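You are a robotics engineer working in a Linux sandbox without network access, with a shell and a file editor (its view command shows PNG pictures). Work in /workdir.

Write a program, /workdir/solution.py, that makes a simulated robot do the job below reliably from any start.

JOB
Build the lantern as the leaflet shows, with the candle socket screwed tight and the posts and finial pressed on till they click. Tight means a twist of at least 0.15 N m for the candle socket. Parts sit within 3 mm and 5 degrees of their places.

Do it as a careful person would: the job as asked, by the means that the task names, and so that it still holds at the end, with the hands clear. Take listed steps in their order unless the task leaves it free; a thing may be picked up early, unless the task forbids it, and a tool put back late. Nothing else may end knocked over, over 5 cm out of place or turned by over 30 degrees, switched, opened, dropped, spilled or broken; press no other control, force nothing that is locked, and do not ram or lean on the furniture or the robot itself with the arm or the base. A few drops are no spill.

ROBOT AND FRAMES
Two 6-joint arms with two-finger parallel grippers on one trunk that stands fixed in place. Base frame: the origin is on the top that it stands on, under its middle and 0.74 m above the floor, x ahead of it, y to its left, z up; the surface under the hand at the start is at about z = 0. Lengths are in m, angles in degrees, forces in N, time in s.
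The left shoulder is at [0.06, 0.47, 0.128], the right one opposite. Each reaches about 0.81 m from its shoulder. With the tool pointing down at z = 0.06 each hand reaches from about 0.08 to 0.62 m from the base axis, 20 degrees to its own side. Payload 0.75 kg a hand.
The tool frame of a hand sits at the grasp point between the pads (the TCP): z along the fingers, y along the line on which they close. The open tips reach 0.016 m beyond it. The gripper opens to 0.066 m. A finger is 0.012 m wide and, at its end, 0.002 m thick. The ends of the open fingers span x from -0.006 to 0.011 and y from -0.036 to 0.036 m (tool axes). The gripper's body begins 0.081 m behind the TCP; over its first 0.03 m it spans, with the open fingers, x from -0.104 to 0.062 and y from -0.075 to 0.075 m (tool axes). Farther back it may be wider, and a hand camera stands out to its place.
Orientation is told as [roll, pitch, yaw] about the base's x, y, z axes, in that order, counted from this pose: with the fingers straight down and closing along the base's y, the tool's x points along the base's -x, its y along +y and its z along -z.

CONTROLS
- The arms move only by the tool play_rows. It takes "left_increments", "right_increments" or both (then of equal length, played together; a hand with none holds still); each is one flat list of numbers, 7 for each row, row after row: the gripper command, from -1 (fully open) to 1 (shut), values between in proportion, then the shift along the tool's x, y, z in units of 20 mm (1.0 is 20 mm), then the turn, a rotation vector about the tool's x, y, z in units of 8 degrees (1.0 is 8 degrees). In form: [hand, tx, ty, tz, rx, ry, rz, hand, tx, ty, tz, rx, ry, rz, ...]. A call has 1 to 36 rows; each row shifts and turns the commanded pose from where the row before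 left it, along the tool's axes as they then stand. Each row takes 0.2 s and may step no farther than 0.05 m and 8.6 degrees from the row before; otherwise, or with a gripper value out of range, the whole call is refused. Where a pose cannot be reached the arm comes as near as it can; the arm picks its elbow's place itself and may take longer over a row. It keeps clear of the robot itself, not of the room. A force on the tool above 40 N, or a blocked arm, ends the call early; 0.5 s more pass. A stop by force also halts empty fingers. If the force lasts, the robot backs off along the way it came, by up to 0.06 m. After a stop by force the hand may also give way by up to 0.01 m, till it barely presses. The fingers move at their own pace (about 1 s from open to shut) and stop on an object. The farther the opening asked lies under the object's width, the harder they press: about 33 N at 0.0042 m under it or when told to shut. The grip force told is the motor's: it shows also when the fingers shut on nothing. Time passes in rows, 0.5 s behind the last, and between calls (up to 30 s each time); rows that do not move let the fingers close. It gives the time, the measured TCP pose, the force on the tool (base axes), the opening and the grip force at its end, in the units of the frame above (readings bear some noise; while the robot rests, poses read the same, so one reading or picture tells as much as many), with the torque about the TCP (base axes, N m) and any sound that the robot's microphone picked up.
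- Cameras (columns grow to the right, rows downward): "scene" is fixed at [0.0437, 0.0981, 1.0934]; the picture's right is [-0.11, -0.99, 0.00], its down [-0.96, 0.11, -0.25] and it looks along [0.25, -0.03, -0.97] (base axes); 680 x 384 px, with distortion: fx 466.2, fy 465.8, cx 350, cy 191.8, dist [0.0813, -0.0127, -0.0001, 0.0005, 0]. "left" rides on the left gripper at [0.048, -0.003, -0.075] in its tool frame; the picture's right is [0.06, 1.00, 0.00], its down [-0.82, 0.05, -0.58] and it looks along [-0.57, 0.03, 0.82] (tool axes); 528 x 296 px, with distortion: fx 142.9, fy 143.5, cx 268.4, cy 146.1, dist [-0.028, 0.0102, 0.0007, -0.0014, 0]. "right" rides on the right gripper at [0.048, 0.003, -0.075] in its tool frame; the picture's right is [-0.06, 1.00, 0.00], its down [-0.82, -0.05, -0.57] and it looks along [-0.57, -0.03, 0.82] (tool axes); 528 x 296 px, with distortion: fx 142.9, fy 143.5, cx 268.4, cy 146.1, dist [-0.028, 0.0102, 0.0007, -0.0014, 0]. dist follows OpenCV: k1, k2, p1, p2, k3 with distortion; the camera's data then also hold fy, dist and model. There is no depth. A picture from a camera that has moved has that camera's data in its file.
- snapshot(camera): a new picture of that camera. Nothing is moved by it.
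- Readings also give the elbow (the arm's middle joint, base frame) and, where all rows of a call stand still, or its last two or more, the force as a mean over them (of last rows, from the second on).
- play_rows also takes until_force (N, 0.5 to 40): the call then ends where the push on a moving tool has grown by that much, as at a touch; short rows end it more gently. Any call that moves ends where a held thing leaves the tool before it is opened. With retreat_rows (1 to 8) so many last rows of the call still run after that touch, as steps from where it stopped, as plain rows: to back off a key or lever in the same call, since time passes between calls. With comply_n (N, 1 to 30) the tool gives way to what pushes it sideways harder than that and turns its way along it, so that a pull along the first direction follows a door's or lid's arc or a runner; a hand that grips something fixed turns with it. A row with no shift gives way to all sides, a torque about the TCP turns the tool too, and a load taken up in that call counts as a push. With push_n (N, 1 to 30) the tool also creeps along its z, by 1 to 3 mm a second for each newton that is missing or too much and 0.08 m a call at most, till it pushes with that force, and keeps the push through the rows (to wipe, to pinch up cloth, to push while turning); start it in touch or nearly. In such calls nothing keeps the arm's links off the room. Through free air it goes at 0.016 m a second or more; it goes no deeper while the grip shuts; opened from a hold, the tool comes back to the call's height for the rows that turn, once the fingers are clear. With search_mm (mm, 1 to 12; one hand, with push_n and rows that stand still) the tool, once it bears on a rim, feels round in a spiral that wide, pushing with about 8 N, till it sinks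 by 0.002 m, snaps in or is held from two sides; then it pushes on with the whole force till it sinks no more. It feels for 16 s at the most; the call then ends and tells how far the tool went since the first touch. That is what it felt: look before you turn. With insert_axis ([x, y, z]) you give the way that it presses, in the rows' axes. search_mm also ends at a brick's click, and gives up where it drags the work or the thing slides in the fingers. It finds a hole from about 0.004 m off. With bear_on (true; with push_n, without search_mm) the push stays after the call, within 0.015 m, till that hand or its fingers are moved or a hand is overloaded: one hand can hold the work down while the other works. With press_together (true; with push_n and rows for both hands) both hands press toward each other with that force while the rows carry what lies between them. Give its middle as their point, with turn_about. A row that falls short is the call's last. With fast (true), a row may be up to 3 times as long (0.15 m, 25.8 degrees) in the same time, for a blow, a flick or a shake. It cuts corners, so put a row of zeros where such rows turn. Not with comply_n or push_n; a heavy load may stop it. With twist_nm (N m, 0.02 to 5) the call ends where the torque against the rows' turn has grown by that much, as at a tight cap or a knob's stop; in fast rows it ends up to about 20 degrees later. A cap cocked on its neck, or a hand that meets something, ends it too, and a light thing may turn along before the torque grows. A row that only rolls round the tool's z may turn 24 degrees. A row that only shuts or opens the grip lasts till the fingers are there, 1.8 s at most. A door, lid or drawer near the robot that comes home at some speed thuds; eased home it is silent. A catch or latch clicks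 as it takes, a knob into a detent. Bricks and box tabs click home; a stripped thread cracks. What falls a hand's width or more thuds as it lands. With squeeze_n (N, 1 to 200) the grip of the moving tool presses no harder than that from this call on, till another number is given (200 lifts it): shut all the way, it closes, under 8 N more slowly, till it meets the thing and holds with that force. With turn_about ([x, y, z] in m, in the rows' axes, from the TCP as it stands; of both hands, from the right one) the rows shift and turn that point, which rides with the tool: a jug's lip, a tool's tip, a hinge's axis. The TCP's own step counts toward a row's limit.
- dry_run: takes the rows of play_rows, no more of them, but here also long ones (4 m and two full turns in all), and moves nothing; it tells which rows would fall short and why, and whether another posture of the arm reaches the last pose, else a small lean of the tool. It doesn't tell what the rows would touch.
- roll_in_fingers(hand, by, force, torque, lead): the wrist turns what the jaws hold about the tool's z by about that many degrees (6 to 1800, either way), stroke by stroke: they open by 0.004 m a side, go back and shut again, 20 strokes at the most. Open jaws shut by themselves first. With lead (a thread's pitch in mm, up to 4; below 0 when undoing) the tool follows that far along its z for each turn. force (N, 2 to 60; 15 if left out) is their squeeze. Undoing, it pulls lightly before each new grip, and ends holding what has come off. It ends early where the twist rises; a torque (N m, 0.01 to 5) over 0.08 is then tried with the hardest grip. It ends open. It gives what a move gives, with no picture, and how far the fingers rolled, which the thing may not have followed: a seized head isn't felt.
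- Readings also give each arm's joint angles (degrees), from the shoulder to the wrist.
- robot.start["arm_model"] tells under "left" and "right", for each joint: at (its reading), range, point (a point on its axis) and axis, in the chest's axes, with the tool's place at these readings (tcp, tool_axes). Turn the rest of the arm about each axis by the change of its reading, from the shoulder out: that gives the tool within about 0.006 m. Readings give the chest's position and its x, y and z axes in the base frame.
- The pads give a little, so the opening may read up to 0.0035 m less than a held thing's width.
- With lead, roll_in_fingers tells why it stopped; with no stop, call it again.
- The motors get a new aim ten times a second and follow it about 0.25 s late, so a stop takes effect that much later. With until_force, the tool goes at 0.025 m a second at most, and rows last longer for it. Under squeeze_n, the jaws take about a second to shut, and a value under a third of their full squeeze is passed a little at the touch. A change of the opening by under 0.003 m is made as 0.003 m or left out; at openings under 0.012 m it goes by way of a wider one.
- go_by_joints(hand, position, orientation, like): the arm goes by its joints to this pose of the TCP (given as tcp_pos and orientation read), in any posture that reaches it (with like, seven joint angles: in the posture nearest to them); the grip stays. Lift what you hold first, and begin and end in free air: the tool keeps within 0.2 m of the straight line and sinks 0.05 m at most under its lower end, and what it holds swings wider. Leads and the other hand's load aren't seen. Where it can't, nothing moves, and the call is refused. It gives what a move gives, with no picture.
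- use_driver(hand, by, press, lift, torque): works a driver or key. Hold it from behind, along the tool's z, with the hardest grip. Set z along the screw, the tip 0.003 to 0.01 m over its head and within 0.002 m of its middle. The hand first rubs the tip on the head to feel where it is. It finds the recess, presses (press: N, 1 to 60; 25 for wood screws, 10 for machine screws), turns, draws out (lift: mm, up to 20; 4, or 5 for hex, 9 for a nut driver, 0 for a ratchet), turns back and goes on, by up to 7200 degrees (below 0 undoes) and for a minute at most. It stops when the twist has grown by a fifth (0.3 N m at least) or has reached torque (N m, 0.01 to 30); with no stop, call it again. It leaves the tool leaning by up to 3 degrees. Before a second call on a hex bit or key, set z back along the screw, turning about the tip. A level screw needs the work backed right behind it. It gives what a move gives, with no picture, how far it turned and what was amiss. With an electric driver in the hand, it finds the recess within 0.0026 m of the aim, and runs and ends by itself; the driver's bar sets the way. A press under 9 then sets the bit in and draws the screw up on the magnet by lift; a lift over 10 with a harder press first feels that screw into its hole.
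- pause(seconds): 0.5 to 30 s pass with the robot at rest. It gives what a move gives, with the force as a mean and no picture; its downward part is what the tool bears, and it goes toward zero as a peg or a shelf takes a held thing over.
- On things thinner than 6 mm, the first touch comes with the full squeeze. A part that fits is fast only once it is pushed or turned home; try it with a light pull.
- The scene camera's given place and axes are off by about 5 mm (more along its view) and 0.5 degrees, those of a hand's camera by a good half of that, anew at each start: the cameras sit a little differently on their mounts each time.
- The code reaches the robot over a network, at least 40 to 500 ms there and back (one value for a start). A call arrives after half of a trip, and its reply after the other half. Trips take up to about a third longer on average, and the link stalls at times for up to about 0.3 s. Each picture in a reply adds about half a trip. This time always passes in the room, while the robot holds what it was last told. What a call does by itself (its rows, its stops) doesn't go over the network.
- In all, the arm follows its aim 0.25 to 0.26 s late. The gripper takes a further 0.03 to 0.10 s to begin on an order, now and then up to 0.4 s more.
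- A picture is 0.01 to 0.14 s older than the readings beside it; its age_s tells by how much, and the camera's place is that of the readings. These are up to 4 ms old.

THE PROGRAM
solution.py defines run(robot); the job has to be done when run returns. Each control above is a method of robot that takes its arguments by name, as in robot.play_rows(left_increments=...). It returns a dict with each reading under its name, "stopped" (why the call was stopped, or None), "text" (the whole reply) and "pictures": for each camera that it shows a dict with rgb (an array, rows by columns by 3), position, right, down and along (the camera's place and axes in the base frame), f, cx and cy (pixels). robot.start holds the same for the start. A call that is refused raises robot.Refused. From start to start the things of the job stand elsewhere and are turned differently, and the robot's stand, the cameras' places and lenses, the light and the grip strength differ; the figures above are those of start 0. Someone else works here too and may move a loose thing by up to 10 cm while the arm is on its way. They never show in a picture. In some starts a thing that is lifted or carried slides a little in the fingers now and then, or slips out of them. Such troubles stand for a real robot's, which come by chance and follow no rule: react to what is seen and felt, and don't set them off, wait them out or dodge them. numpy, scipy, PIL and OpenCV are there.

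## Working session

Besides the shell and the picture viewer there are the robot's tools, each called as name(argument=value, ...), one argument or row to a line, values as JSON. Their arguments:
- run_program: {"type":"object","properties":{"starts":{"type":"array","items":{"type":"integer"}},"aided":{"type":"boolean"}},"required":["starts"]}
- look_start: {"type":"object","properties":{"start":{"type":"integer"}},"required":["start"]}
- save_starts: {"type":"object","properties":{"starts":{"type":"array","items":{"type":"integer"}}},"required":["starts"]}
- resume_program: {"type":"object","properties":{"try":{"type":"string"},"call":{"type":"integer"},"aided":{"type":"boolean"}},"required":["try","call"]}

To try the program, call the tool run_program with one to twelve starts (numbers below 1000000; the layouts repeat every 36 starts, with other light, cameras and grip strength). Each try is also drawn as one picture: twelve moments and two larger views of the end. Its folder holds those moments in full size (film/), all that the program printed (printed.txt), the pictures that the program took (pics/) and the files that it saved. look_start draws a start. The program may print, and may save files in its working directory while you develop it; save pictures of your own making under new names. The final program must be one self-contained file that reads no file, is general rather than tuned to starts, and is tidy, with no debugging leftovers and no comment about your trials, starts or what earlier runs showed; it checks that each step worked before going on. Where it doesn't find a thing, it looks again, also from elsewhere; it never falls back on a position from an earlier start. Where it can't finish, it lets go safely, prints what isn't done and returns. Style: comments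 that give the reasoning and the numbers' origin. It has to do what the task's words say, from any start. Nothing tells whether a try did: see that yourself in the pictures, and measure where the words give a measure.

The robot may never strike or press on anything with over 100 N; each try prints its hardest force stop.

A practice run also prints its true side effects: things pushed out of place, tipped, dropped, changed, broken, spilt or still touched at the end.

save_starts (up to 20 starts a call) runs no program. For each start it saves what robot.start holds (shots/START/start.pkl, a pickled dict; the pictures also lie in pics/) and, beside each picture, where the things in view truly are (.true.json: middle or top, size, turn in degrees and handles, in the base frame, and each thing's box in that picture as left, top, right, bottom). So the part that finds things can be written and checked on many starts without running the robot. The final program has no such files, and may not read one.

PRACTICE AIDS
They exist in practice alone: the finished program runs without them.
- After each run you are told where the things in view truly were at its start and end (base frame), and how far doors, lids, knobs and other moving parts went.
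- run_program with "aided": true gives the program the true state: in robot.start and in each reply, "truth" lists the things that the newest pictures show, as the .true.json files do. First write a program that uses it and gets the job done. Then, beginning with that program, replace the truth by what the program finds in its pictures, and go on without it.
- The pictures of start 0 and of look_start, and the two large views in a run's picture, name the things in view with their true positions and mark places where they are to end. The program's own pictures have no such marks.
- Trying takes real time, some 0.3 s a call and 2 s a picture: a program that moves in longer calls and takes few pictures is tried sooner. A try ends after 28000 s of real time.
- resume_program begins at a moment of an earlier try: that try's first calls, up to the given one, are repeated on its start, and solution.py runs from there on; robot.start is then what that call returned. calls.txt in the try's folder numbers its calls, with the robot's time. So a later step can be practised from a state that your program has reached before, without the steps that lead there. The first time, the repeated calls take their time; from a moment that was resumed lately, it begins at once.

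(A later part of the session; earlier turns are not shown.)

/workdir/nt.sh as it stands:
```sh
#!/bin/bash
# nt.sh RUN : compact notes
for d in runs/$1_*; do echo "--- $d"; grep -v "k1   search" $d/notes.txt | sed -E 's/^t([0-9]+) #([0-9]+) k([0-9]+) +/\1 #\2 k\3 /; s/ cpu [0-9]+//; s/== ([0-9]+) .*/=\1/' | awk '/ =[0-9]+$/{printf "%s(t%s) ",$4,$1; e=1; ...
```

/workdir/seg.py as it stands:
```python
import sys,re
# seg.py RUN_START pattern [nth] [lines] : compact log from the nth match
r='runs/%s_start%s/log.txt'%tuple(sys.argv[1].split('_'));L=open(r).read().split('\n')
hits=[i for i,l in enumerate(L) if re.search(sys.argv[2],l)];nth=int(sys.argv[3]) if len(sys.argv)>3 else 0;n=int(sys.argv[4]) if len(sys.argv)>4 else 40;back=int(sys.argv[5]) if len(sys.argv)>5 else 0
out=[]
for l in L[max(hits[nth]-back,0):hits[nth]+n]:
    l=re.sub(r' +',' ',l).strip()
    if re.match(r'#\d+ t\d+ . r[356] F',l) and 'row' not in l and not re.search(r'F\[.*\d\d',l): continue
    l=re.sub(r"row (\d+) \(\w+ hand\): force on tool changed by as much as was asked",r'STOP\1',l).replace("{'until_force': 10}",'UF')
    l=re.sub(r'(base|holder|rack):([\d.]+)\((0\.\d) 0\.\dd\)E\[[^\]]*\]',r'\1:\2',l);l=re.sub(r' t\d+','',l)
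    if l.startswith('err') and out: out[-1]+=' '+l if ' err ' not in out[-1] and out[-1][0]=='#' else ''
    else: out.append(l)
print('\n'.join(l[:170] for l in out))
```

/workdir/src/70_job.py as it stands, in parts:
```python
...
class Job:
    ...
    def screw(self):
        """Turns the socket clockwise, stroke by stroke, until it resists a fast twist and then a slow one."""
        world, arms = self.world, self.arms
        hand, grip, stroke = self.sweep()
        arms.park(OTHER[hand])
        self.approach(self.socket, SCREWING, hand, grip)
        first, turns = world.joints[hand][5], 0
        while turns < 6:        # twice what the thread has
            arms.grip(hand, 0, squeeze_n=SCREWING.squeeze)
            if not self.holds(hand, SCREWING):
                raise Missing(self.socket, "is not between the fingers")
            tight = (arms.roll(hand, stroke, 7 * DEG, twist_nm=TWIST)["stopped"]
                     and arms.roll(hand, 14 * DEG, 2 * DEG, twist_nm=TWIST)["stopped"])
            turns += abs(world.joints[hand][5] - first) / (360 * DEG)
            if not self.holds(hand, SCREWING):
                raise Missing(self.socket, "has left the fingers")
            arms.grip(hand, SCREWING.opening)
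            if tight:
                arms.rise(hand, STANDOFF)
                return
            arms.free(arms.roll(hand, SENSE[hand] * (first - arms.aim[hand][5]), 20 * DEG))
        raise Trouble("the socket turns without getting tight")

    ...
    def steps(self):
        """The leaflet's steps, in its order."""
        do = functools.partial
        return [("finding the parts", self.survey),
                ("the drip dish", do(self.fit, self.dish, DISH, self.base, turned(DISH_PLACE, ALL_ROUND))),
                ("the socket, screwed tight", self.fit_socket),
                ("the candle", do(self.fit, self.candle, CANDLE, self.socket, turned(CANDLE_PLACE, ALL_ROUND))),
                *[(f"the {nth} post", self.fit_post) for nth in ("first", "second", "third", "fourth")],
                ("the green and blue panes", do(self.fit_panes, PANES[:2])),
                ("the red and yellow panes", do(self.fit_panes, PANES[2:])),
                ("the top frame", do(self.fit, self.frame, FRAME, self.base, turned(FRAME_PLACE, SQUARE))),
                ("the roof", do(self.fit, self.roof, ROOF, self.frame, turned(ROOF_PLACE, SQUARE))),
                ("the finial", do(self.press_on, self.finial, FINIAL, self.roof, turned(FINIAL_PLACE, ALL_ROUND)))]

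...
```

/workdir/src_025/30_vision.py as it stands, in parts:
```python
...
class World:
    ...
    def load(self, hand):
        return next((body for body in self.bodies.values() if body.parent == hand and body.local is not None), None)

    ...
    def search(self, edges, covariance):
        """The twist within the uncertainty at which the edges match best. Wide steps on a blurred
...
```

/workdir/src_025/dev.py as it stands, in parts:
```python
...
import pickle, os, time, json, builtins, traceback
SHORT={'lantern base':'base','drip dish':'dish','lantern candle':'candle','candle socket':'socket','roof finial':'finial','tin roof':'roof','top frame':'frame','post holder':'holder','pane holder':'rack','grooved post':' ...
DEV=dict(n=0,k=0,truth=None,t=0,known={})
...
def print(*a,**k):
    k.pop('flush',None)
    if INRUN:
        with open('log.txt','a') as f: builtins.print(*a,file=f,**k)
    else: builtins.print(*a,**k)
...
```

```bash
cd /workdir; ./nt.sh 025 | grep -v "snapshot keys" | cut -c1-165; cat runs/025_*/log.txt | grep -c "no click"
```

```text
--- runs/025_start10
=0(t107) =1(t157) 
178 #55 k20 SET socket on None lean -1
=2(t340) 
374 #133 k42 SLID candle [2.6 -1.4 -3.3]mm [2.9 5.1 0.3]d
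=3(t405) 
448 #176 k57 short 16.3
450 #177 k57 NOT IN post 2
=4(t470) =5(t544) =6(t595) =7(t650) =8(t773) =9(t889) 
897 #405 k133 TROUBLE the frame is not where it was 
897 #406 k134 search frame scene k134 0.525979062383774 m0.66 err 5 1s
=10(t981) =11(t1046) 
1072 #481 k163 SET finial on None lean 13
=12(t1142) 
--- runs/025_start15
=0(t117) 
127 #31 k13 TROUBLE the dish is not where it was 
144 #38 k17 search dish scene k17 0.776368288766825 m0.90 err 1 0s
=1(t180) 
204 #68 k29 SET socket on None lean 9
=2(t360) =3(t403) =4(t461) =5(t511) =6(t570) =7(t617) =8(t733) 
811 #360 k123 TROUBLE the rack is not where it was 
=9(t882) =10(t937) =11(t1001) =12(t1074) 
--- runs/025_start25
=0(t106) =1(t144) 
188 #71 k27 short 12.3
190 #72 k27 NOT IN socket
192 #75 k29 SLID socket [0.8 0.0 -2.1]mm [0.1 -5.9 0.4]d
=2(t309) 
309 #119 k39 TRUE MOVE base [-2.  3.  0.] 0.0
=3(t353) =4(t398) =5(t454) =6(t509) =7(t570) =8(t685) =9(t793) =10(t883) =11(t949) =12(t1004) 
--- runs/025_start26
=0(t106) =1(t137) 
156 #57 k23 SET socket on None lean 0
218 #86 k32 short 13.5
219 #87 k32 NOT IN socket
=2(t329) 
369 #150 k49 short 6.5
=3(t373) =4(t422) =5(t484) =6(t538) =7(t597) =8(t706) =9(t831) =10(t899) =11(t946) 
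971 #462 k157 SET finial on None lean 13
=12(t1042) 
--- runs/025_start28
=0(t110) =1(t151) 
178 #57 k22 SET socket on None lean -18
227 #77 k29 SLID socket [5.4 -0.0 0.8]mm [-0.4 17.8 0.2]d
=2(t363) =3(t419) 
468 #174 k57 short 15.7
470 #175 k57 NOT IN post 4
472 #178 k59 SLID post 4 [0.2 0.1 -0.4]mm [-0.0 6.2 -0.1]d
495 #190 k63 short 15.8
496 #191 k63 NOT IN post 4
516 #202 k67 short 15.3
518 #203 k67 NOT IN post 4
520 #206 k69 SLID post 4 [0.7 -0.0 -1.6]mm [-0.2 7.7 -0.5]d
545 #219 k73 short 15.7
547 #220 k73 NOT IN post 4
569 #232 k77 short 15.4
570 #233 k77 NOT IN post 4
572 #236 k79 SLID post 4 [1.1 -0.0 -1.1]mm [-0.1 7.7 0.0]d
=4(t605) =5(t672) =6(t729) =7(t793) =8(t939) =9(t1068) =10(t1133) =11(t1198) =12(t1268) 
--- runs/025_start29
=0(t104) =1(t135) =2(t294) =3(t337) =4(t382) =5(t441) =6(t495) =7(t549) =8(t659) =9(t763) =10(t821) =11(t881) =12(t933) 
--- runs/025_start3
=0(t117) =1(t154) =2(t314) 
314 #104 k34 TRUE MOVE base [0. 4. 0.] -2.0
=3(t372) =4(t436) =5(t499) =6(t549) =7(t598) =8(t719) =9(t835) =10(t906) =11(t973) =12(t1055) 
--- runs/025_start5
176 #45 k20 search dish scene k20 0.3871544253131905 m0.62 err 430 0s
191 #51 k23 search dish scene k23 0.1619084510155958 m0.22 err 633 1s
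203 #57 k27 search dish left k27 0.17347771812106 m0.29 err 359 1s
=0(t270) =1(t306) 
341 #112 k53 SLID socket [5.5 -0.0 -1.1]mm [-0.5 5.1 -0.6]d
348 #118 k57 SLID socket [2.5 0.0 -1.0]mm [0.1 4.2 0.8]d
=2(t472) 
472 #160 k65 TRUE MOVE base [-3.  2.  0.] -1.0
503 #177 k72 SLID candle [2.3 -1.1 -0.4]mm [0.5 0.5 3.9]d
=3(t525) =4(t586) =5(t647) =6(t713) =7(t766) =8(t897) 
969 #397 k148 TROUBLE the rack is not where it was 
=9(t1042) =10(t1101) =11(t1163) 
1184 #499 k187 #499 t1184 l r8 {'until_force': 10} F[0 0 4] w48.0  {'left hand out of reach, approached as far as the arm can': "row 2 (row 2: the arm would meet the
1185 #500 k187 #500 t1185 l r2  F[ 1 -1  4] w48.0  {'left hand out of reach, approached as far as the arm can': "row 1 (row 1: the arm would meet the robot's body; s
1187 #501 k187 short 44.3
1187 #501 k187 TROUBLE the finial does not let the fingers down round it 
1229 #514 k191 #514 t1229 l r8 {'until_force': 10} F[ 2 -1  3] w48.0  {'left hand out of reach, approached as far as the arm can': "row 3 (row 3: the arm would meet 
1230 #515 k191 #515 t1230 l r2  F[1 0 2] w48.0  {'left hand out of reach, approached as far as the arm can': "row 1 (row 1: the arm would meet the robot's body; shor
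1233 #516 k191 short 32.6
1233 #516 k191 TROUBLE the finial does not let the fingers down round it regrip
1274 #533 k196 SET finial on None lean -41
=12(t1355) 
--- runs/025_start52
=0(t109) =1(t143) 
168 #53 k21 SET socket on None lean 0
218 #77 k30 SLID socket [-3.0 0.6 0.8]mm [-1.7 -3.6 1.7]d
=2(t347) 
347 #123 k40 TRUE MOVE base [-1.  4.  0.] 0.0
=3(t400) 
440 #176 k58 short 16.0
442 #177 k58 NOT IN post 1
=4(t468) =5(t541) =6(t598) =7(t651) =8(t767) =9(t898) 
909 #411 k134 TROUBLE the frame is not where it was 
909 #412 k135 search frame scene k135 0.10688523408111117 m0.09 err 7 1s
=10(t970) =11(t1038) =12(t1106) 
--- runs/025_start54
=0(t120) =1(t149) 
180 #66 k26 SLID socket [-1.0 -0.2 0.5]mm [0.7 5.0 -0.8]d
=2(t288) =3(t336) =4(t385) 
422 #193 k60 SLID post 3 [-0.1 -0.1 9.2]mm [-1.4 -0.3 -0.1]d
=5(t444) =6(t490) =7(t538) =8(t646) =9(t760) =10(t827) =11(t869) =12(t929) 
--- runs/025_start58
=0(t103) =1(t149) =2(t317) =3(t371) =4(t417) =5(t472) =6(t519) =7(t574) =8(t696) =9(t824) =10(t894) =11(t955) =12(t1014) 
--- runs/025_start60
=0(t105) =1(t157) 
178 #59 k22 SET socket on None lean -18
=2(t352) =3(t411) =4(t464) =5(t521) =6(t588) =7(t644) =8(t765) =9(t886) =10(t951) 
994 #421 k145 SLID roof [-5.9 -5.7 -2.4]mm [-0.5 0.9 0.0]d
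=11(t1020) =12(t1087) 
0
```

View /workdir/runs/025_start26/film.png

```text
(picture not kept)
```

```bash
cd /workdir; export OMP_NUM_THREADS=1 OPENBLAS_NUM_THREADS=1; cat > ends.py <<'E'
# ends.py RUN.. : true offsets over time
import pickle,glob,sys,numpy as np,re
np.set_printoptions(precision=1,suppress=True,linewidth=200)
for r in sum((sorted(glob.glob('runs/%s_*'%x)) for x in sys.argv[1:]),[]):
    last={};rows=[];fs=sorted(f for f in glob.glob(r+'/looks/*.pkl') if 'after' not in f);inner={}
    for f in fs:
        T=pickle.load(open(f,'rb'))[3] or [];T=list(T.values()) if isinstance(T,dict) else T
        now={t['name']:np.array(t['centre'])*1e3 for t in T};last.update(now)
        for k in('drip dish','candle socket','lantern candle'):
            if k in now and 'lantern base' in now: inner[k]=now[k]-now['lantern base']*(1,1,0)
        if 'tin roof' in now and abs(now['tin roof'][2]-209)<1.5 and 'top frame' in last:
            B=last['lantern base'];s='f%s r%s%s'%((last['top frame']-B)[:2],(now['tin roof']-B)[:2],'*' if abs(last['roof finial'][2]-254)<1.5 else '')
            if not rows or rows[-1]!=s: rows.append(s)
    L=[l for l in open(r+'/log.txt') if 'twist_nm' in l]
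    print(r[5:].replace('start',''),' | '.join(rows).replace('.',''),'||',*[str(v).replace('.','') for v in inner.values()],[re.search('Mz (\S+)',l)[1] for l in L[-3:]],len(L))
E
python3 ends.py 025; grep twist_nm runs/025_start26/log.txt | cut -c1-200; grep -B1 -A14 "SET finial on roof" runs/025_start10/log.txt | cut -c1-150; python3 - <<'E'
import pickle
T=pickle.load(open('/workdir/runs/025_start10/looks/150.pkl','rb'))[3];print(T[0])
E
```

```text
025_10 f[ 0 -1] r[ 1 -3] | f[ 0 -1] r[ 0 -2] | f[ 0 -1] r[ 0 -3]* | f[ 0 -1] r[ 0 -3] | f[ 0 -1] r[ 0 -3]* || [-1 -1 42] [ 0  0 57] [ 0  0 87] ['0.15', '-0.33', '-0.32'] 6
025_15 f[0 2] r[1 3] | f[1 1] r[0 0] | f[1 0] r[ 1 -1]* || [ 0 -1 42] [ 0  0 57] [ 0 -1 87] ['0.05', '-0.39', '-0.42'] 6
025_25 f[ 0 -1] r[ 0 -2] | f[ 0 -1] r[ 1 -1]* || [ 0  0 42] [ 0  0 57] [ 0  0 87] ['0.08', '-0.36', '-0.33'] 6
025_26 f[1 3] r[2 4] | f[1 1] r[1 0] | f[1 0] r[ 2 -1] | f[1 0] r[ 2 -1]* || [ 0 -1 42] [ 0  0 57] [ 0  0 87] ['0.16', '-0.34', '-0.38'] 6
025_28 f[0 0] r[1 1] | f[0 1] r[1 2] | f[0 0] r[1 1]* || [ 0  0 42] [ 0  0 57] [ 0  0 87] ['0.12', '-0.36', '-0.36'] 6
025_29 f[0 1] r[1 2] | f[1 0] r[2 1] | f[1 0] r[2 1]* || [ 0  0 42] [ 0  0 57] [ 0  0 87] ['0.15', '-0.27', '-0.34'] 6
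025_3 f[ 1 -1] r[ 1 -1] | f[ 1 -1] r[1 0] | f[ 1 -1] r[ 2 -1]* || [ 0 -1 42] [ 0  0 57] [ 0 -1 87] ['0.17', '-0.35', '-0.33'] 6
025_5 f[1 1] r[2 2] | f[1 0] r[2 1] | f[1 0] r[2 0]* || [ 0  0 57] [ 0  0 87] [ 0 -1 42] ['0.12', '-0.37', '-0.38'] 6
025_52 f[-1  1] r[-1  2] | f[0 1] r[1 0]* || [ 0 -1 42] [ 0  0 57] [ 0  0 87] ['0.10', '-0.18', '-0.19'] 6
025_54 f[1 1] r[1 2] | f[1 1] r[2 0] | f[1 1] r[2 0]* || [ 0 -1 42] [ 0  0 57] [ 0  0 87] ['0.14', '-0.42', '-0.30'] 6
025_58 f[1 0] r[ 1 -1] | f[1 0] r[ 1 -2] | f[ 1 -1] r[ 0 -2]* || [ 1  0 42] [ 0  0 57] [ 0  1 87] ['0.17', '-0.31', '-0.32'] 6
025_60 f[-1  0] r[-2  0] | f[-1  0] r[-2 -1]* || [ 0 -1 42] [ 0  0 57] [ 0  1 87] ['0.16', '-0.37', '-0.34'] 6
  #109 t264 l r33 {'twist_nm': 0.2} F[ 1 -2  2] w28.2   Mz 0.12
  #113 t279 l r33 {'twist_nm': 0.2} F[-4  3 -1] w28.2   Mz 0.16
  #117 t293 l r33 {'twist_nm': 0.2} F[-2  1  2] w28.2   Mz 0.17
  #121 t309 l r33 {'twist_nm': 0.2} F[-4  4  0] w28.2   Mz 0.16
  #125 t324 l r33 {'twist_nm': 0.2} F[ 4 -6  3] w28.2 row 30 (left hand): torque grew by amount asked  Mz -0.34
  #126 t326 l r8 {'twist_nm': 0.2} F[ 4 -6  3] w28.2 row 4 (left hand): torque grew by amount asked  Mz -0.38
     err [0.5 -0.5 1.1]mm [-0.2 -0.2 -0.1]d
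SET finial on roof lean 42
  #500 t1110 l r18  F[-2 -4  5] w25.8  
  #501 t1112 l r5  F[-2 -3  6] w25.8  
  #502 t1114 l r9  F[ 1 -3  5] w25.8  
     err [1.6 -0.6 -0.7]mm [0.2 -0.3 0.2]d
     err [1.6 -0.6 -0.7]mm [0.2 -0.3 0.2]d
  #503 t1116 r r5  F[ -2 -12  -6] w65.9  
  look169 rl roof:0.90(0.3 0.2d)E[0.3 -0.3 -0.0] finial:1.00(1.0 1.5d)E[-0.3 -0.3 1.1]
   astray 20.3 [0.3 -0.2 20.1]mm [-0.5 0.7 0.6]d
  #506 t1119 l r5  F[-1 -4  4] w25.8  
  look171 rl roof:0.91(0.1 0.1d)E[0.3 -0.3 0.0] finial:0.92(0.2 0.5d)E[-0.1 -0.6 1.1]
   astray 2.7 [0.6 -2.3 -0.9]mm [0.2 0.2 0.4]d
  #509 t1123 l r5  F[ 2 -2  4] w25.8  
  #510 t1124 l r5  F[ 3 -3  4] w25.8  
  #511 t1127 l r7 {'until_force': 10} F[ 0 -1  8] w25.8  
{'name': 'lantern base', 'centre': [0.153, 0.233, 0.026], 'size': [0.168, 0.168, 0.052], 'yaw': 52.0, 'tilt': 0, 'foot_top_z': [0.0, 0.052]}/workdir/ends.py:15: SyntaxWarning: invalid escape sequence '\S'
  print(r[5:].replace('start',''),' | '.join(rows).replace('.',''),'||',*[str(v).replace('.','') for v in inner.values()],[re.search('Mz (\S+)',l)[1] for l in L[-3:]],len(L))
```

```bash
cd /workdir; python3 - <<'E'
import re
for run,ns in(('025_start26',(117,121,124,125,126,127)),):
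    T=open('runs/%s/texts.txt'%run).read().split('\n#')
    for t in T:
        n=int(t.lstrip('#').split()[0])
        if n in ns:
            L=t.split('\n');print(n,*[l[:420] for l in L if re.match('time|left_(ft|joint|contact|grasp|mean)|stopped|heard',l) or 'stop' in l],sep=' | ')
E
python3 - <<'E'
import pickle,glob
for r in sorted(glob.glob('/workdir/runs/025_*')):
    out=[]
    for f in sorted(glob.glob(r+'/looks/???.pkl')):
        T=pickle.load(open(f,'rb'))[3] or [];d={t['name']:t for t in T}
        s=d.get('candle socket')
        if s and s['centre'][2]>.05 and s['centre'][2]<.062 and 'lantern base' in d:
            v=(s['centre'][2],round((s['yaw']-d['lantern base']['yaw'])%360))
            if not out or out[-1]!=v: out.append(v)
    print(r[-6:],out[:6])
E
```

```text
117 | time: 293.4 | left_contact_force: [-2.4, 0.9, 2.5] | left_ft_torque: [0.15, 0.03, 0.17] | left_grasp_force: 32.9 | left_joint angles: [60.4, 32.4, 0.0, 73.0, -3.5, 76.4, -118.9]
121 | time: 309.3 | left_contact_force: [-3.9, 3.6, -0.4] | left_ft_torque: [-0.03, -0.05, 0.16] | left_grasp_force: 33.2 | left_joint angles: [60.5, 32.5, 0.0, 73.0, -3.7, 76.5, -118.8]
124 | time: 315.4 | left_contact_force: [-0.6, 1.8, 1.0] | left_mean force: [-1.1, 1.45, 0.82] | left_ft_torque: [-0.03, -0.17, -0.07] | left_grasp_force: 32.7 | left_joint angles: [60.2, 32.5, 0.0, 73.0, -3.4, 76.4, 105.1]
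125 | time: 324.4 | left_contact_force: [3.5, -5.7, 3.3] | left_ft_torque: [0.13, 0.19, -0.34] | left_grasp_force: 33.0 | left_joint angles: [60.4, 32.5, 0.0, 73.0, -3.6, 76.6, -90.3] | stopped in row 30 (left hand): the torque grew by the amount asked; the commanded pose is now the measured one
126 | time: 325.7 | left_contact_force: [4.0, -6.2, 2.9] | left_ft_torque: [0.13, 0.18, -0.38] | left_grasp_force: 32.7 | left_joint angles: [60.3, 32.5, 0.0, 73.0, -3.5, 76.6, -92.8] | stopped in row 4 (left hand): the torque grew by the amount asked; the commanded pose is now the measured one
127 | time: 327.1 | left_contact_force: [3.6, -5.6, 1.4] | left_mean force: [3.98, -6.25, 1.71] | left_ft_torque: [0.1, 0.1, -0.08] | left_grasp_force: 0.1 | left_joint angles: [60.3, 32.5, 0.0, 73.0, -3.5, 76.2, -92.0]
tart10 [(0.06, 111), (0.057, 94)]
tart15 [(0.06, 145), (0.057, 128), (0.058, 128), (0.057, 128)]
tart25 [(0.06, 80), (0.057, 63)]
tart26 [(0.06, 173), (0.057, 158)]
tart28 [(0.06, 115), (0.057, 98)]
tart29 [(0.06, 191), (0.057, 174)]
start3 [(0.06, 170), (0.057, 155)]
start5 [(0.06, 306), (0.057, 292)]
tart52 [(0.061, 219), (0.06, 218), (0.057, 201)]
tart54 [(0.061, 112), (0.06, 112), (0.057, 93), (0.057, 92), (0.057, 93)]
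tart58 [(0.06, 236), (0.057, 222)]
tart60 [(0.06, 52), (0.057, 35)]
```

```bash
cd /workdir; export OMP_NUM_THREADS=1 OPENBLAS_NUM_THREADS=1; sed -i "s/re.search('Mz/re.search(r'Mz/" ends.py; python3 ends.py 021 022 023 024 2>&1 | grep '\*' | sed -E 's/^([0-9_]+) .*(f\[[^]]*\] r\[[^]]*\]\*).*\|\|/\1 \2 ||/' | cut -c1-130; python3 seg.py 025_10 'SET roof' 0 32 | cut -c1-170; python3 seg.py 025_10 'SET finial on roof' 0 40 | tail -22 | cut -c1-170
```

```text
021_2 f[0 1] r[1 1]* || [ 0  0 42] [ 0  0 57] [ 0  0 87] ['0.09', '-0.46', '-0.44'] 6
021_23 f[1 1] r[2 0]* || [ 0 -1 42] [ 0  0 57] [ 0  0 87] ['0.13', '-0.32', '-0.34'] 6
021_9 f[1 0] r[1 1]* || [ 1 -1 42] [ 0  0 57] [ 0 -1 87] ['0.08', '-0.29', '-0.24'] 6
022_0 f[1 0] r[ 2 -1]* || [ 0  0 42] [ 0  0 57] [ 0  0 87] ['0.14', '-0.44', '-0.43'] 6
022_1 f[1 1] r[1 2]* || [-1  0 42] [ 0  0 57] [ 0  0 87] ['0.16', '-0.34', '-0.27'] 6
022_14 f[0 1] r[0 0]* || [-1  0 42] [ 0  0 57] [ 0  0 87] ['0.16', '-0.36', '-0.37'] 6
022_4 f[-1 -1] r[-1 -2]* || [ 0  1 42] [ 0  0 57] [ 0  0 87] ['0.13', '-0.43', '-0.34'] 6
023_12 f[1 1] r[2 0]* || [ 0  0 42] [ 0  0 57] [ 0  0 87] ['0.14', '-0.47', '-0.43'] 6
023_13 f[1 0] r[ 2 -1]* || [ 0 -1 42] [ 0  0 57] [ 0 -1 87] ['0.18', '-0.37', '-0.42'] 6
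023_6 f[1 1] r[2 0]* || [ 1  0 42] [ 0  0 57] [ 0  0 87] ['0.18', '-0.44', '-0.43'] 6
023_8 f[1 1] r[2 1]* || [ 0  0 42] [ 0  0 57] [ 0  0 87] ['0.07', '0.00', '-0.24'] 6
024_11 f[1 1] r[1 0]* || [ 0 -1 42] [ 0  0 57] [ 0  0 87] ['0.08', '-0.27', '-0.28'] 6
024_53 f[1 1] r[2 1]* || [ 0 -1 42] [ 0  0 57] [ 0  0 87] ['0.11', '-0.29', '-0.34'] 6
024_55 f[1 1] r[2 2]* || [ 0  1 42] [ 0  0 57] [ 0  0 87] ['0.11', '-0.30', '-0.24'] 6
024_56 f[ 1 -1] r[ 0 -1]* || [ 0 -1 42] [ 0  0 57] [ 0  0 87] ['0.12', '-0.29', '-0.25'] 6
024_7 f[0 1] r[0 2]* || [ 0  0 42] [ 0  0 57] [ 0  0 87] ['0.10', '-0.43', '-0.38'] 6
SET roof on frame lean 40
#454 l r33 F[-3 -4 4] w30.6 err [-2.3 4.1 1.5]mm [-1.5 -0.0 0.0]d
#455 r r23 F[ 0 -10 -1] w65.9
look154 rl base:0.77 frame:0.56(0.7 0.4d)E[0.3 0.1 -0.1] roof:0.92(0.1 0.0d)E[0.3 -0.2 0.2]
astray 23.7 [-2.0 2.8 21.5]mm [-1.3 0.0 0.4]d
#458 l r5 F[ 1 -2 3] w30.6
#459 l r5 F[2 0 4] w30.6
look156 rl base:0.76 frame:0.60(0.3 0.2d)E[0.6 -0.1 0.0] roof:0.91(0.0 0.0d)E[0.9 0.7 -0.0]
astray 1.4 [0.5 -0.1 -0.9]mm [0.3 0.1 -0.3]d
#462 l r8 UF F[ 0 3 -2] w30.6 STOP7 err [-0.3 -0.2 10.0]mm [-0.3 -0.1 -0.4]d
#463 l r4 F[-5 1 9] w30.6 err [0.3 -0.6 2.0]mm [-0.2 0.2 -0.2]d
#464 l r3 UF F[-2 3 9] w30.6 err [0.2 -0.9 4.0]mm [-0.4 -0.0 -0.1]d
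#465 l r4 F[-4 6 15] w30.6 err [0.9 -1.5 8.0]mm [-0.7 -0.4 -0.4]d
#466 l r6 F[-3 6 1] w30.6
short 4.0
look158 rl base:0.74 frame:0.99(0.4 0.5d)E[0.4 0.3 -0.2] roof:1.00(1.3 1.3d)E[-0.2 0.4 -0.1]
astray 3.1 [0.4 -1.9 2.3]mm [0.2 -0.0 0.6]d
#469 l r3 F[-1 3 1] w45.6
#470 l r6 F[ 1 3 -4] w45.6 err [0.6 -0.8 -0.6]mm [0.2 0.1 -0.0]d
look160 r base:0.76 frame:0.62(0.3 0.2d)E[0.1 0.2 -0.0] roof:0.90(2.3 0.8d)E[0.1 0.1 -0.3]
astray 2.4 [0.1 -1.1 2.0]mm [0.1 0.1 0.8]d
astray 2.7 [0.1 -1.1 2.0]mm [0.4 -0.3 -89.2]d
astray 2.8 [0.1 -1.1 2.0]mm [0.6 -0.7 -179.2]d
astray 2.6 [0.1 -1.1 2.0]mm [-0.2 0.4 90.8]d
== 11 the roof cpu 151
TAKE finial left lean 13 cost 8.9
astray 20.3 [0.3 -0.2 20.1]mm [-0.5 0.7 0.6]d
#506 l r5 F[-1 -4 4] w25.8
look171 rl roof:0.91(0.1 0.1d)E[0.3 -0.3 0.0] finial:0.92(0.2 0.5d)E[-0.1 -0.6 1.1]
astray 2.7 [0.6 -2.3 -0.9]mm [0.2 0.2 0.4]d
#509 l r5 F[ 2 -2 4] w25.8
#510 l r5 F[ 3 -3 4] w25.8
#511 l r7 UF F[ 0 -1 8] w25.8 err [-0.4 0.0 3.8]mm [-0.6 -0.3 0.1]d
#512 l r4 F[-4 2 13] w25.8 err [0.5 -0.8 7.6]mm [-1.6 -0.5 -0.1]d
#513 l r6 F[ 0 0 -1] w25.8
short 3.8
look173 rl roof:0.94(0.0 0.1d)E[0.4 0.6 -0.0] finial:0.94(0.7 1.5d)E[0.6 -0.1 0.3]
astray 2.4 [0.1 -0.8 2.3]mm [-0.6 0.1 0.6]d
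#516 l r6 F[-3 2 16] w25.8
#517 l r6 F[-2 5 20] w25.8 {'heard': 'snap'}
#518 l r6 F[-2 1 4] w25.8
#519 l r3 F[2 0 3] w41.8
#520 l r10 F[-3 2 -6] w41.8 err [0.3 -0.3 -1.0]mm [-0.1 -0.2 0.1]d
== 12 the finial cpu 163
#521 l r2 F[ 1 2 -7] w41.8 err [0.3 0.2 -1.0]mm [0.1 -0.2 0.0]d
#522 l r32 F[4 3 4] w41.8
#523 r r24 F[5 2 4] w65.9
```

```bash
cd /workdir; python3 seg.py 025_28 'SET post 4' 0 120 | grep -v "^#.* r[0-9]* F.* err" | cut -c1-175 | head -70
```

```text
SET post 4 on base lean 40
#162 l r36 F[ 10 -14 1] w21.7
#164 r r4 F[-1 0 3] w66.1
look54 rl base:0.90 post4:0.95(0.1 0.1d)E[0.9 0.2 0.7]
astray 13.8 [4.3 2.9 13.2]mm [1.4 -0.1 -0.1]d
#167 l r5 F[-4 4 0] w21.7
look56 rl base:0.96 post4:0.71(0.1 0.0d)E[0.2 -0.3 1.2]
astray 2.0 [-1.6 1.2 -1.3]mm [0.4 0.1 -0.1]d
#170 l r5 F[-1 1 2] w21.7
#171 l r5 F[ 2 -1 3] w21.7
#172 l r8 UF F[ 3 -4 12] w21.7 err [0.3 -5.7 16.1]mm [-1.9 -0.5 0.6]d
#174 l r6 F[-3 5 -2] w21.7
short 15.7
NOT IN post 4
look58 rl base:0.89 post4:0.83(11.9 6.1d)E[1.1 0.2 0.9]
SLID post 4 [0.2 0.1 -0.4]mm [-0.0 6.2 -0.1]d
look60 rl base:0.89 post4:0.83(0.7 0.4d)E[0.6 0.1 0.2]
astray 22.8 [-1.7 0.3 22.7]mm [0.0 -0.3 -0.1]d
#182 l r5 F[-1 -1 3] w21.7
look62 rl base:0.87 post4:0.84(0.2 0.1d)E[1.1 0.3 0.3]
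astray 1.0 [0.8 -0.7 0.8]mm [-0.1 -0.3 -0.0]d
#185 l r5 F[-1 -2 4] w21.7
#186 l r5 F[-4 6 0] w21.7
#187 l r5 F[-2 2 2] w21.7
#188 l r9 UF F[-2 1 -2] w21.7 STOP6 err [0.3 -3.2 16.3]mm [-1.0 0.1 0.1]d
#190 l r6 F[0 0 0] w21.7
short 15.8
NOT IN post 4
look64 rl base:0.87 post4:0.85(4.9 2.5d)E[1.0 0.6 0.7]
astray 23.6 [1.7 0.1 23.2]mm [1.7 -0.3 0.0]d
#195 l r5 F[-2 3 1] w21.7
look66 rl base:0.88 post4:0.81(0.3 0.1d)E[0.5 0.5 0.5]
astray 2.9 [-2.0 1.1 -1.0]mm [-0.1 -0.2 0.1]d
#198 l r5 F[-1 1 2] w21.7
#199 l r5 F[ 2 -2 3] w21.7
#200 l r9 UF F[ 1 0 10] w21.7 err [1.4 -2.4 15.8]mm [-1.6 -0.2 0.7]d
#202 l r6 F[ 5 -7 1] w21.7
short 15.3
NOT IN post 4
look68 rl base:0.89 post4:0.84(9.7 5.0d)E[1.0 0.4 0.5]
SLID post 4 [0.7 -0.0 -1.6]mm [-0.2 7.7 -0.5]d
look70 rl base:0.89 post4:0.91(0.3 0.3d)E[0.8 -0.2 0.1]
astray 19.7 [-1.6 -0.9 19.6]mm [0.6 -0.2 -0.2]d
#210 l r5 F[0 0 2] w21.7
look72 rl base:0.88 post4:0.85(0.2 0.1d)E[0.8 -0.2 0.1]
astray 2.0 [1.5 0.1 1.6]mm [-0.3 -0.3 0.2]d
#213 l r5 F[ 1 -1 3] w21.7
#214 l r5 F[-2 2 2] w21.7
#215 l r5 F[-3 4 1] w21.7
#216 l r5 F[-2 2 3] w21.7
#217 l r9 UF F[ 1 0 11] w21.7 err [1.1 -2.9 15.9]mm [-1.6 -0.1 0.6]d
#219 l r6 F[ 0 0 -1] w21.7
short 15.7
NOT IN post 4
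look74 rl base:0.88 post4:0.86(6.7 3.5d)E[0.4 -0.2 0.6]
astray 24.0 [-1.2 5.1 23.2]mm [3.8 -0.5 -0.0]d
#224 l r6 F[-4 4 0] w21.7
look76 rl base:0.87 post4:0.81(0.3 0.2d)E[1.6 0.3 -0.0]
astray 3.7 [0.3 1.7 -3.5]mm [0.4 0.1 -0.1]d
#227 l r5 F[0 0 3] w21.7
#228 l r5 F[ 1 -2 3] w21.7
#229 l r5 F[0 0 1] w21.7
#230 l r9 UF F[ 1 -1 11] w21.7 err [0.3 -1.8 15.4]mm [-1.7 0.3 0.4]d
#232 l r6 F[ 1 -2 -1] w21.7
short 15.4
NOT IN post 4
look78 rl base:0.89 post4:0.82(7.3 4.0d)E[0.7 -0.2 0.8]
SLID post 4 [1.1 -0.0 -1.1]mm [-0.1 7.7 0.0]d
look80 rl base:0.88 post4:0.89(0.2 0.1d)E[0.6 0.5 0.1]
astray 19.6 [0.3 0.9 19.6]mm [0.2 0.1 -0.1]d
```

```bash
cd /workdir; export OMP_NUM_THREADS=1 OPENBLAS_NUM_THREADS=1; cat > zb.py <<'E'
import re,glob,collections,numpy as np,sys
Z=collections.defaultdict(list);S=collections.defaultdict(list);SH=collections.defaultdict(list)
for r in sorted(glob.glob('runs/%s_*'%sys.argv[1])):
    cur=None
    for l in open(r+'/log.txt'):
        m=re.match(r'SET (.*) on (\w+) ',l)
        if m: cur=('pane' if 'pane' in m[1] else m[1].split()[0]) if m[2]!='None' else None;st=0
        if l.startswith(('TAKE','SWEEP','==')): cur=None
        if not cur: continue
        m=re.match(r'\s+short (\S+)',l)
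        if m: st+=1;sh=float(m[1]);S[cur].append(sh);got=False
        if re.search(r'r3  F.* w\d',l) and st: st=100
        m=re.match(r'\s+astray (\S+) \[(\S+) (\S+) (\S+)\]mm \[(\S+) (\S+) (\S+)\]',l)
        if m and st and sh<8 and abs(float(m[7]))<8 and float(m[1])<9: Z[cur,'free' if st>=100 else 'held'].append([float(x) for x in m.groups()[:4]])
        if 'look' in l and st>=100:
            m=re.search(r'(\S+):([\d.]+)\S+ \S+ \S+ \S+$',l.strip())
            if m: SH[cur].append(float(m[2]))
for k,v in sorted(Z.items()): v=np.array(v);print(k,len(v),'z med %.1f sd %.1f'%(np.median(v[:,3]),v[:,3].std()),'astray max',np.sort(v[:,0])[-3:])
for k,v in S.items(): print(k,'short',np.percentile(v,[10,50,90]).round(1),'share',np.sort(SH[k])[:4])
E
python3 zb.py 025; sed -n '/^def roof_shape/,/^def holder_shape/p' src/20_shapes.py
```

```text
('candle', 'held') 12 z med 3.2 sd 1.3 astray max [3.6 5.5 6.4]
('dish', 'free') 1 z med 1.0 sd 0.0 astray max [1.2]
('dish', 'held') 12 z med 1.0 sd 0.7 astray max [1.4 1.6 3.3]
('finial', 'held') 11 z med 2.2 sd 0.4 astray max [2.6 2.7 3.3]
('frame', 'free') 5 z med 0.3 sd 0.4 astray max [0.9 0.9 1.1]
('frame', 'held') 12 z med 0.5 sd 0.2 astray max [1.6 1.7 1.9]
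('pane', 'free') 35 z med 0.1 sd 0.7 astray max [1.2 1.3 1.3]
('pane', 'held') 48 z med -1.9 sd 1.1 astray max [3.4 3.8 4. ]
('post', 'held') 8 z med 1.8 sd 1.5 astray max [6.2 6.3 7.2]
('roof', 'free') 12 z med 1.9 sd 0.4 astray max [2.5 2.5 2.6]
('roof', 'held') 12 z med 2.5 sd 0.2 astray max [3.3 3.5 4.9]
('socket', 'free') 1 z med 0.6 sd 0.0 astray max [0.8]
('socket', 'held') 11 z med 0.8 sd 0.7 astray max [1.2 2.3 3. ]
dish short [1.9 2.7 3.1] share [0.9  0.91 0.92 0.92]
socket short [ 2.   2.7 10. ] share [0.7  0.77 0.8  0.81]
candle short [3.4 3.8 4.4] share [0.61 0.63 0.71 0.82]
post short [ 3.   3.6 15.4] share [0.77 0.81 0.81 0.82]
pane short [-0.3  1.8  2.8] share [0.35 0.4  0.4  0.48]
frame short [2.2 2.7 2.9] share [0.4  0.48 0.56 0.57]
roof short [4.  4.1 4.9] share [0.69 0.73 0.74 0.74]
finial short [3.  3.4 3.8] share []
def roof_shape(eaves=66, low=12, ridge=16, high=48, chimney=15.9, cap=67.5, pin=3.7, lip=38):
    shape = Shape(creases=True).box("tin", eaves, low, high, top=ridge).box("tin", lip, 0, low)
    shape.lathe("tin", [(chimney, high), (chimney, cap)]).lathe("brass", [(pin, cap), (pin, 75), (1.2, 79)])
    for half, bottom in ((66, 12), (53, 21), (41, 30), (28, 39)):
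        shape.fills((half, half), bottom, bottom + 9)
    return shape.fills((lip, lip), 0, 12).fills(16, 48, 68).fills(4, 68, 79)


def finial_shape(collar=10.7, neck=12, belly=13.8, waist=19.4, upper=10.7, shoulder=29.1, crown=2, high=34):
    profile = [(collar, 0), (collar, neck), (belly, waist), (upper, shoulder), (crown, high)]
    return Shape().lathe("red", profile).fills(14, 0, 34)


def holder_shape(long=108, wide=24.3, step=6, high=24):
```

```bash
cd /workdir; grep -h -i -E "slip|left the|leaves|thud" runs/02[1-5]_*/notes.txt /dev/null | cut -c1-150 | head; grep -l -i -E "slip|left the|leaves|thud" runs/0*/notes.txt; grep -h -A12 "^#499 " runs/025_start5/texts.txt | grep -i -E "reach|left_tcp|left_orient|left_joint" | cut -c1-420; python3 seg.py 025_5 'TAKE finial' 0 70 | grep -E "TAKE|SET|TROUBLE|look|short" | cut -c1-150; cat src/probe.py | head -30
```

```text
t168 #61 k29 TROUBLE a move was cut short: stopped in row 14 (left hand): the held thing left the tool; the commanded pose is now the measured one reg
t169 #58 k23 TROUBLE a move was cut short: stopped in row 6 (left hand): the held thing left the tool; the commanded pose is now the measured one 
t167 #58 k24 TROUBLE a move was cut short: stopped in row 4 (left hand): the held thing left the tool; the commanded pose is now the measured one 
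runs/019_start2/notes.txt
runs/022_start1/notes.txt
runs/023_start13/notes.txt
runs/024_start53/notes.txt
left_tcp_pos: [0.186, 0.3865, 0.0655]
left_orientation: [-7.6, 19.9, -93.8]
left_joint angles: [45.9, -16.2, 0.0, 143.4, -9.9, 72.2, -42.0]
left hand out of reach, approached as far as the arm can: row 2 (row 2: the arm would meet the robot's body; short by 0.008 m and 0.0 degrees)
TAKE finial left lean -21 cost 9.2
look187 l finial:0.92(0.4 0.2d)E[-0.9 -0.1 0.1]
#499 l r8 UF F[0 0 4] w48.0 {'left hand out of reach, approached as far as the arm can': "row 2 (row 2: the arm would meet the robot's body; short by 
#500 l r2 F[ 1 -1 4] w48.0 {'left hand out of reach, approached as far as the arm can': "row 1 (row 1: the arm would meet the robot's body; short by 0
short 44.3
TROUBLE the finial does not let the fingers down round it
look189 l holder:0.98 finial:0.90(0.4 0.4d)E[-1.0 0.2 0.2]
TAKE finial left lean 31 cost 10.0
look191 l finial:0.84(0.4 1.0d)E[-0.7 0.2 0.2]
#514 l r8 UF F[ 2 -1 3] w48.0 {'left hand out of reach, approached as far as the arm can': "row 3 (row 3: the arm would meet the robot's body; short b
#515 l r2 F[1 0 2] w48.0 {'left hand out of reach, approached as far as the arm can': "row 1 (row 1: the arm would meet the robot's body; short by 0.0
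short 32.6
TROUBLE the finial does not let the fingers down round it regrip
look193 l holder:1.00 finial:0.85(1.3 1.5d)E[-0.6 -0.6 0.3]
TAKE finial left lean -41 cost 10.3
look195 l finial:0.90(0.5 0.5d)E[-0.8 -0.3 0.3]
short 1.0
look196 l finial:0.76(0.3 0.1d)E[-0.9 -0.0 0.2]
SET finial on None lean -41
import pickle, os
def run(robot):
    me=int(os.getcwd().split('start')[-1].split('_')[0]);hand=HANDS[me%2];rng=np.random.default_rng(me)
    T0=read_pose(robot.start,hand);q0=solve(hand,T0);out=[]
    # other arm out of the way
    o=OTHER[hand];To=pose(SHOULDER[o]*(1,1,0)+turn(2,-SENSE[o]*60*DEG)@(0.25,0,0.3),tool_axes(-SENSE[o]*60*DEG,0))
    rows=[];last=read_pose(robot.start,o)
    for T in forward(o,np.linspace(solve(o,last),solve(o,To),36)[1:]):
        s=inverse(last)@T;rows+=[-1,*(s[:3,3]/.02),*(spin_of(s[:3,:3])/(8*DEG))];last=T
    r0=robot.play_rows(**{o+'_increments':rows})
    for n in range(700):
        while True:
            if me<2: p=SHOULDER[hand]*(1,1,0)+turn(2,rng.uniform(-100,100)*DEG)@(rng.uniform(.05,.22),0,rng.uniform(.01,.16))
            elif n%2: p=np.array([rng.uniform(-.05,.14),rng.uniform(-.15,.15),rng.uniform(.01,.3)])
            else: p=np.array([rng.uniform(0,.5),rng.uniform(-.3,.6)*-SENSE[hand],rng.uniform(.01,.35)])
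            T=pose(p,tool_axes(rng.uniform(0,6.28),rng.uniform(-95,95)*DEG));q=solve(hand,T)
            if joint_room(q)>0 and q[4]>20*DEG: break
        far=solve(hand,pose(p+(unit((p-SHOULDER[hand])*(1,1,0))*.12+(0,0,.06) if me<2 else (.15,0,.05)),T[:3,:3]))
        if joint_room(far)<0 or np.abs(far-q).max()>100*DEG: far=(q+q0)/2
        Q=np.vstack([np.linspace(q0,far,17)[1:],np.linspace(far,q,21)[1:]]);rows=[];last=T0
        for T in forward(hand,Q):
            s=inverse(last)@T;rows+=[-1,*(s[:3,3]/.02),*(spin_of(s[:3,:3])/(8*DEG))];last=T
        try: r=robot.dry_run(**{hand+'_increments':rows})
        except robot.Refused as e: r=dict(text='REFUSED %s'%e)
        out.append((hand,Q,r))
        if n%50==49: pickle.dump((out,dict(r0)),open('probe.pkl','wb'))
```

```bash
cd /workdir; for r in 022_1 023_13 024_53; do echo "-- $r"; python3 seg.py $r 'TAKE socket' 0 30 | grep -v "^#.* r[356] F.*w4" | sed -n '1,15p' | cut -c1-165; done; grep -E "^  #.* w2[0-9]\.[0-9]" runs/025_*/log.txt | grep -oE "w2[0-9]\.[0-9]" | sort | uniq -c | awk '{printf "%s:%s ",$2,$1}'
```

```text
-- 022_1
TAKE socket left lean -27 cost 1.9
#48 l r14 F[ 0 -1 3] w41.9 err [0.0 -2.0 -0.3]mm [-0.4 -0.4 -0.1]d
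search socket left k23 False m0.00 err -1 1s
look23 l socket:0.54(0.0 0.0d)E[0.6 0.0 -0.7]
the socket is not where it was
TROUBLE the socket is not where it was
FIND socket
#51 l r22 F[ 4 -5 3] w66.0
search socket left k25 True m0.41 err 3 1s
look25 l base:1.00 holder:0.86 socket:0.76(0.1 0.2d)E[0.7 0.0 -0.6]
TAKE socket left lean -27 cost 1.8
#54 l r25 F[ 1 -1 2] w43.9 err [-0.2 0.6 1.2]mm [-0.3 -0.2 0.1]d
search socket left k27 True m0.38 err 4 1s
look27 l socket:0.70(0.2 0.0d)E[0.6 0.2 -0.5]
#56 l r8 UF F[ 1 -2 3] w43.9 err [0.0 0.1 0.5]mm [-0.1 -0.0 0.1]d
-- 023_13
TAKE socket left lean 0 cost 5.8
#50 l r3 F[ 0 0 -4] w54.1
#51 l r12 F[0 0 2] w54.1
#52 l r5 F[1 1 4] w54.1
#53 l r4 F[ 1 -1 3] w54.1 err [-0.2 -0.4 -0.0]mm [-0.1 0.2 0.0]d
search socket left k22 False m0.00 err -1 1s
look22 l socket:0.75(0.1 0.5d)E[0.6 -1.3 -0.6]
#55 l r8 UF F[2 0 3] w54.1 err [0.0 0.1 0.9]mm [-0.1 0.0 -0.2]d
short 0.9
look23 l socket:0.64(0.3 0.3d)E[1.0 -1.4 -0.6]
#57 l r3 {'squeeze_n': 15} F[2 0 3] w37.4
#58 l r7 F[ 0 -2 -1] w2.7 row 6 (left hand): held thing left tool err [0.2 -1.3 -7.6]mm [-0.3 0.1 0.1]d
a move was cut short: stopped in row 6 (left hand): the held thing left the tool; the commanded pose is now the measured one
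TROUBLE a move was cut short: stopped in row 6 (left hand): the held thing left the tool; the commanded pose is now the measured one
#59 l r3 F[-1 1 0] w17.0
-- 024_53
TAKE socket left lean 36 cost 2.6
#52 l r27 F[-1 2 2] w43.8 err [1.2 -1.3 -2.7]mm [-0.1 -0.5 0.1]d
search socket left k23 0 m0.00 err -1 1s
look23 l socket:0.93(0.2 0.4d)E[-0.2 -1.8 -0.8]
#55 l r8 UF F[ 1 -2 4] w43.8 err [0.1 -1.2 1.7]mm [0.0 -0.1 -0.4]d
short 1.7
look24 l socket:0.98(0.1 0.0d)E[-0.3 -1.8 -0.8]
#57 l r3 {'squeeze_n': 200} F[-1 0 2] w28.2
#58 l r4 F[-1 2 0] w0.0 row 4 (left hand): held thing left tool err [-0.0 -0.8 2.2]mm [-0.5 0.1 -0.4]d
a move was cut short: stopped in row 4 (left hand): the held thing left the tool; the commanded pose is now the measured one
TROUBLE a move was cut short: stopped in row 4 (left hand): the held thing left the tool; the commanded pose is now the measured one
#59 l r3 F[-1 3 -1] w14.1
#60 l r3 F[ 0 2 -6] w14.1 err [-0.4 -0.1 -1.9]mm [0.1 0.2 0.4]d
FIND socket
#62 l r22 F[ 2 -7 0] w65.9
w21.7:61 w21.8:30 w21.9:2 w22.0:104 w22.1:167 w22.2:108 w22.3:110 w22.4:40 w25.2:13 w25.3:10 w25.4:45 w25.5:23 w25.7:20 w25.8:31 w25.9:14 w26.1:39 w26.2:61 w26.3:14 w26.4:15 w26.5:1 w26.6:9 w27.0:6 w27.4:1 w27.7:9 w27.8:15 w27.9:11 w28.0:1 w28.1:40 w28.2:56 w28.6:1 
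```

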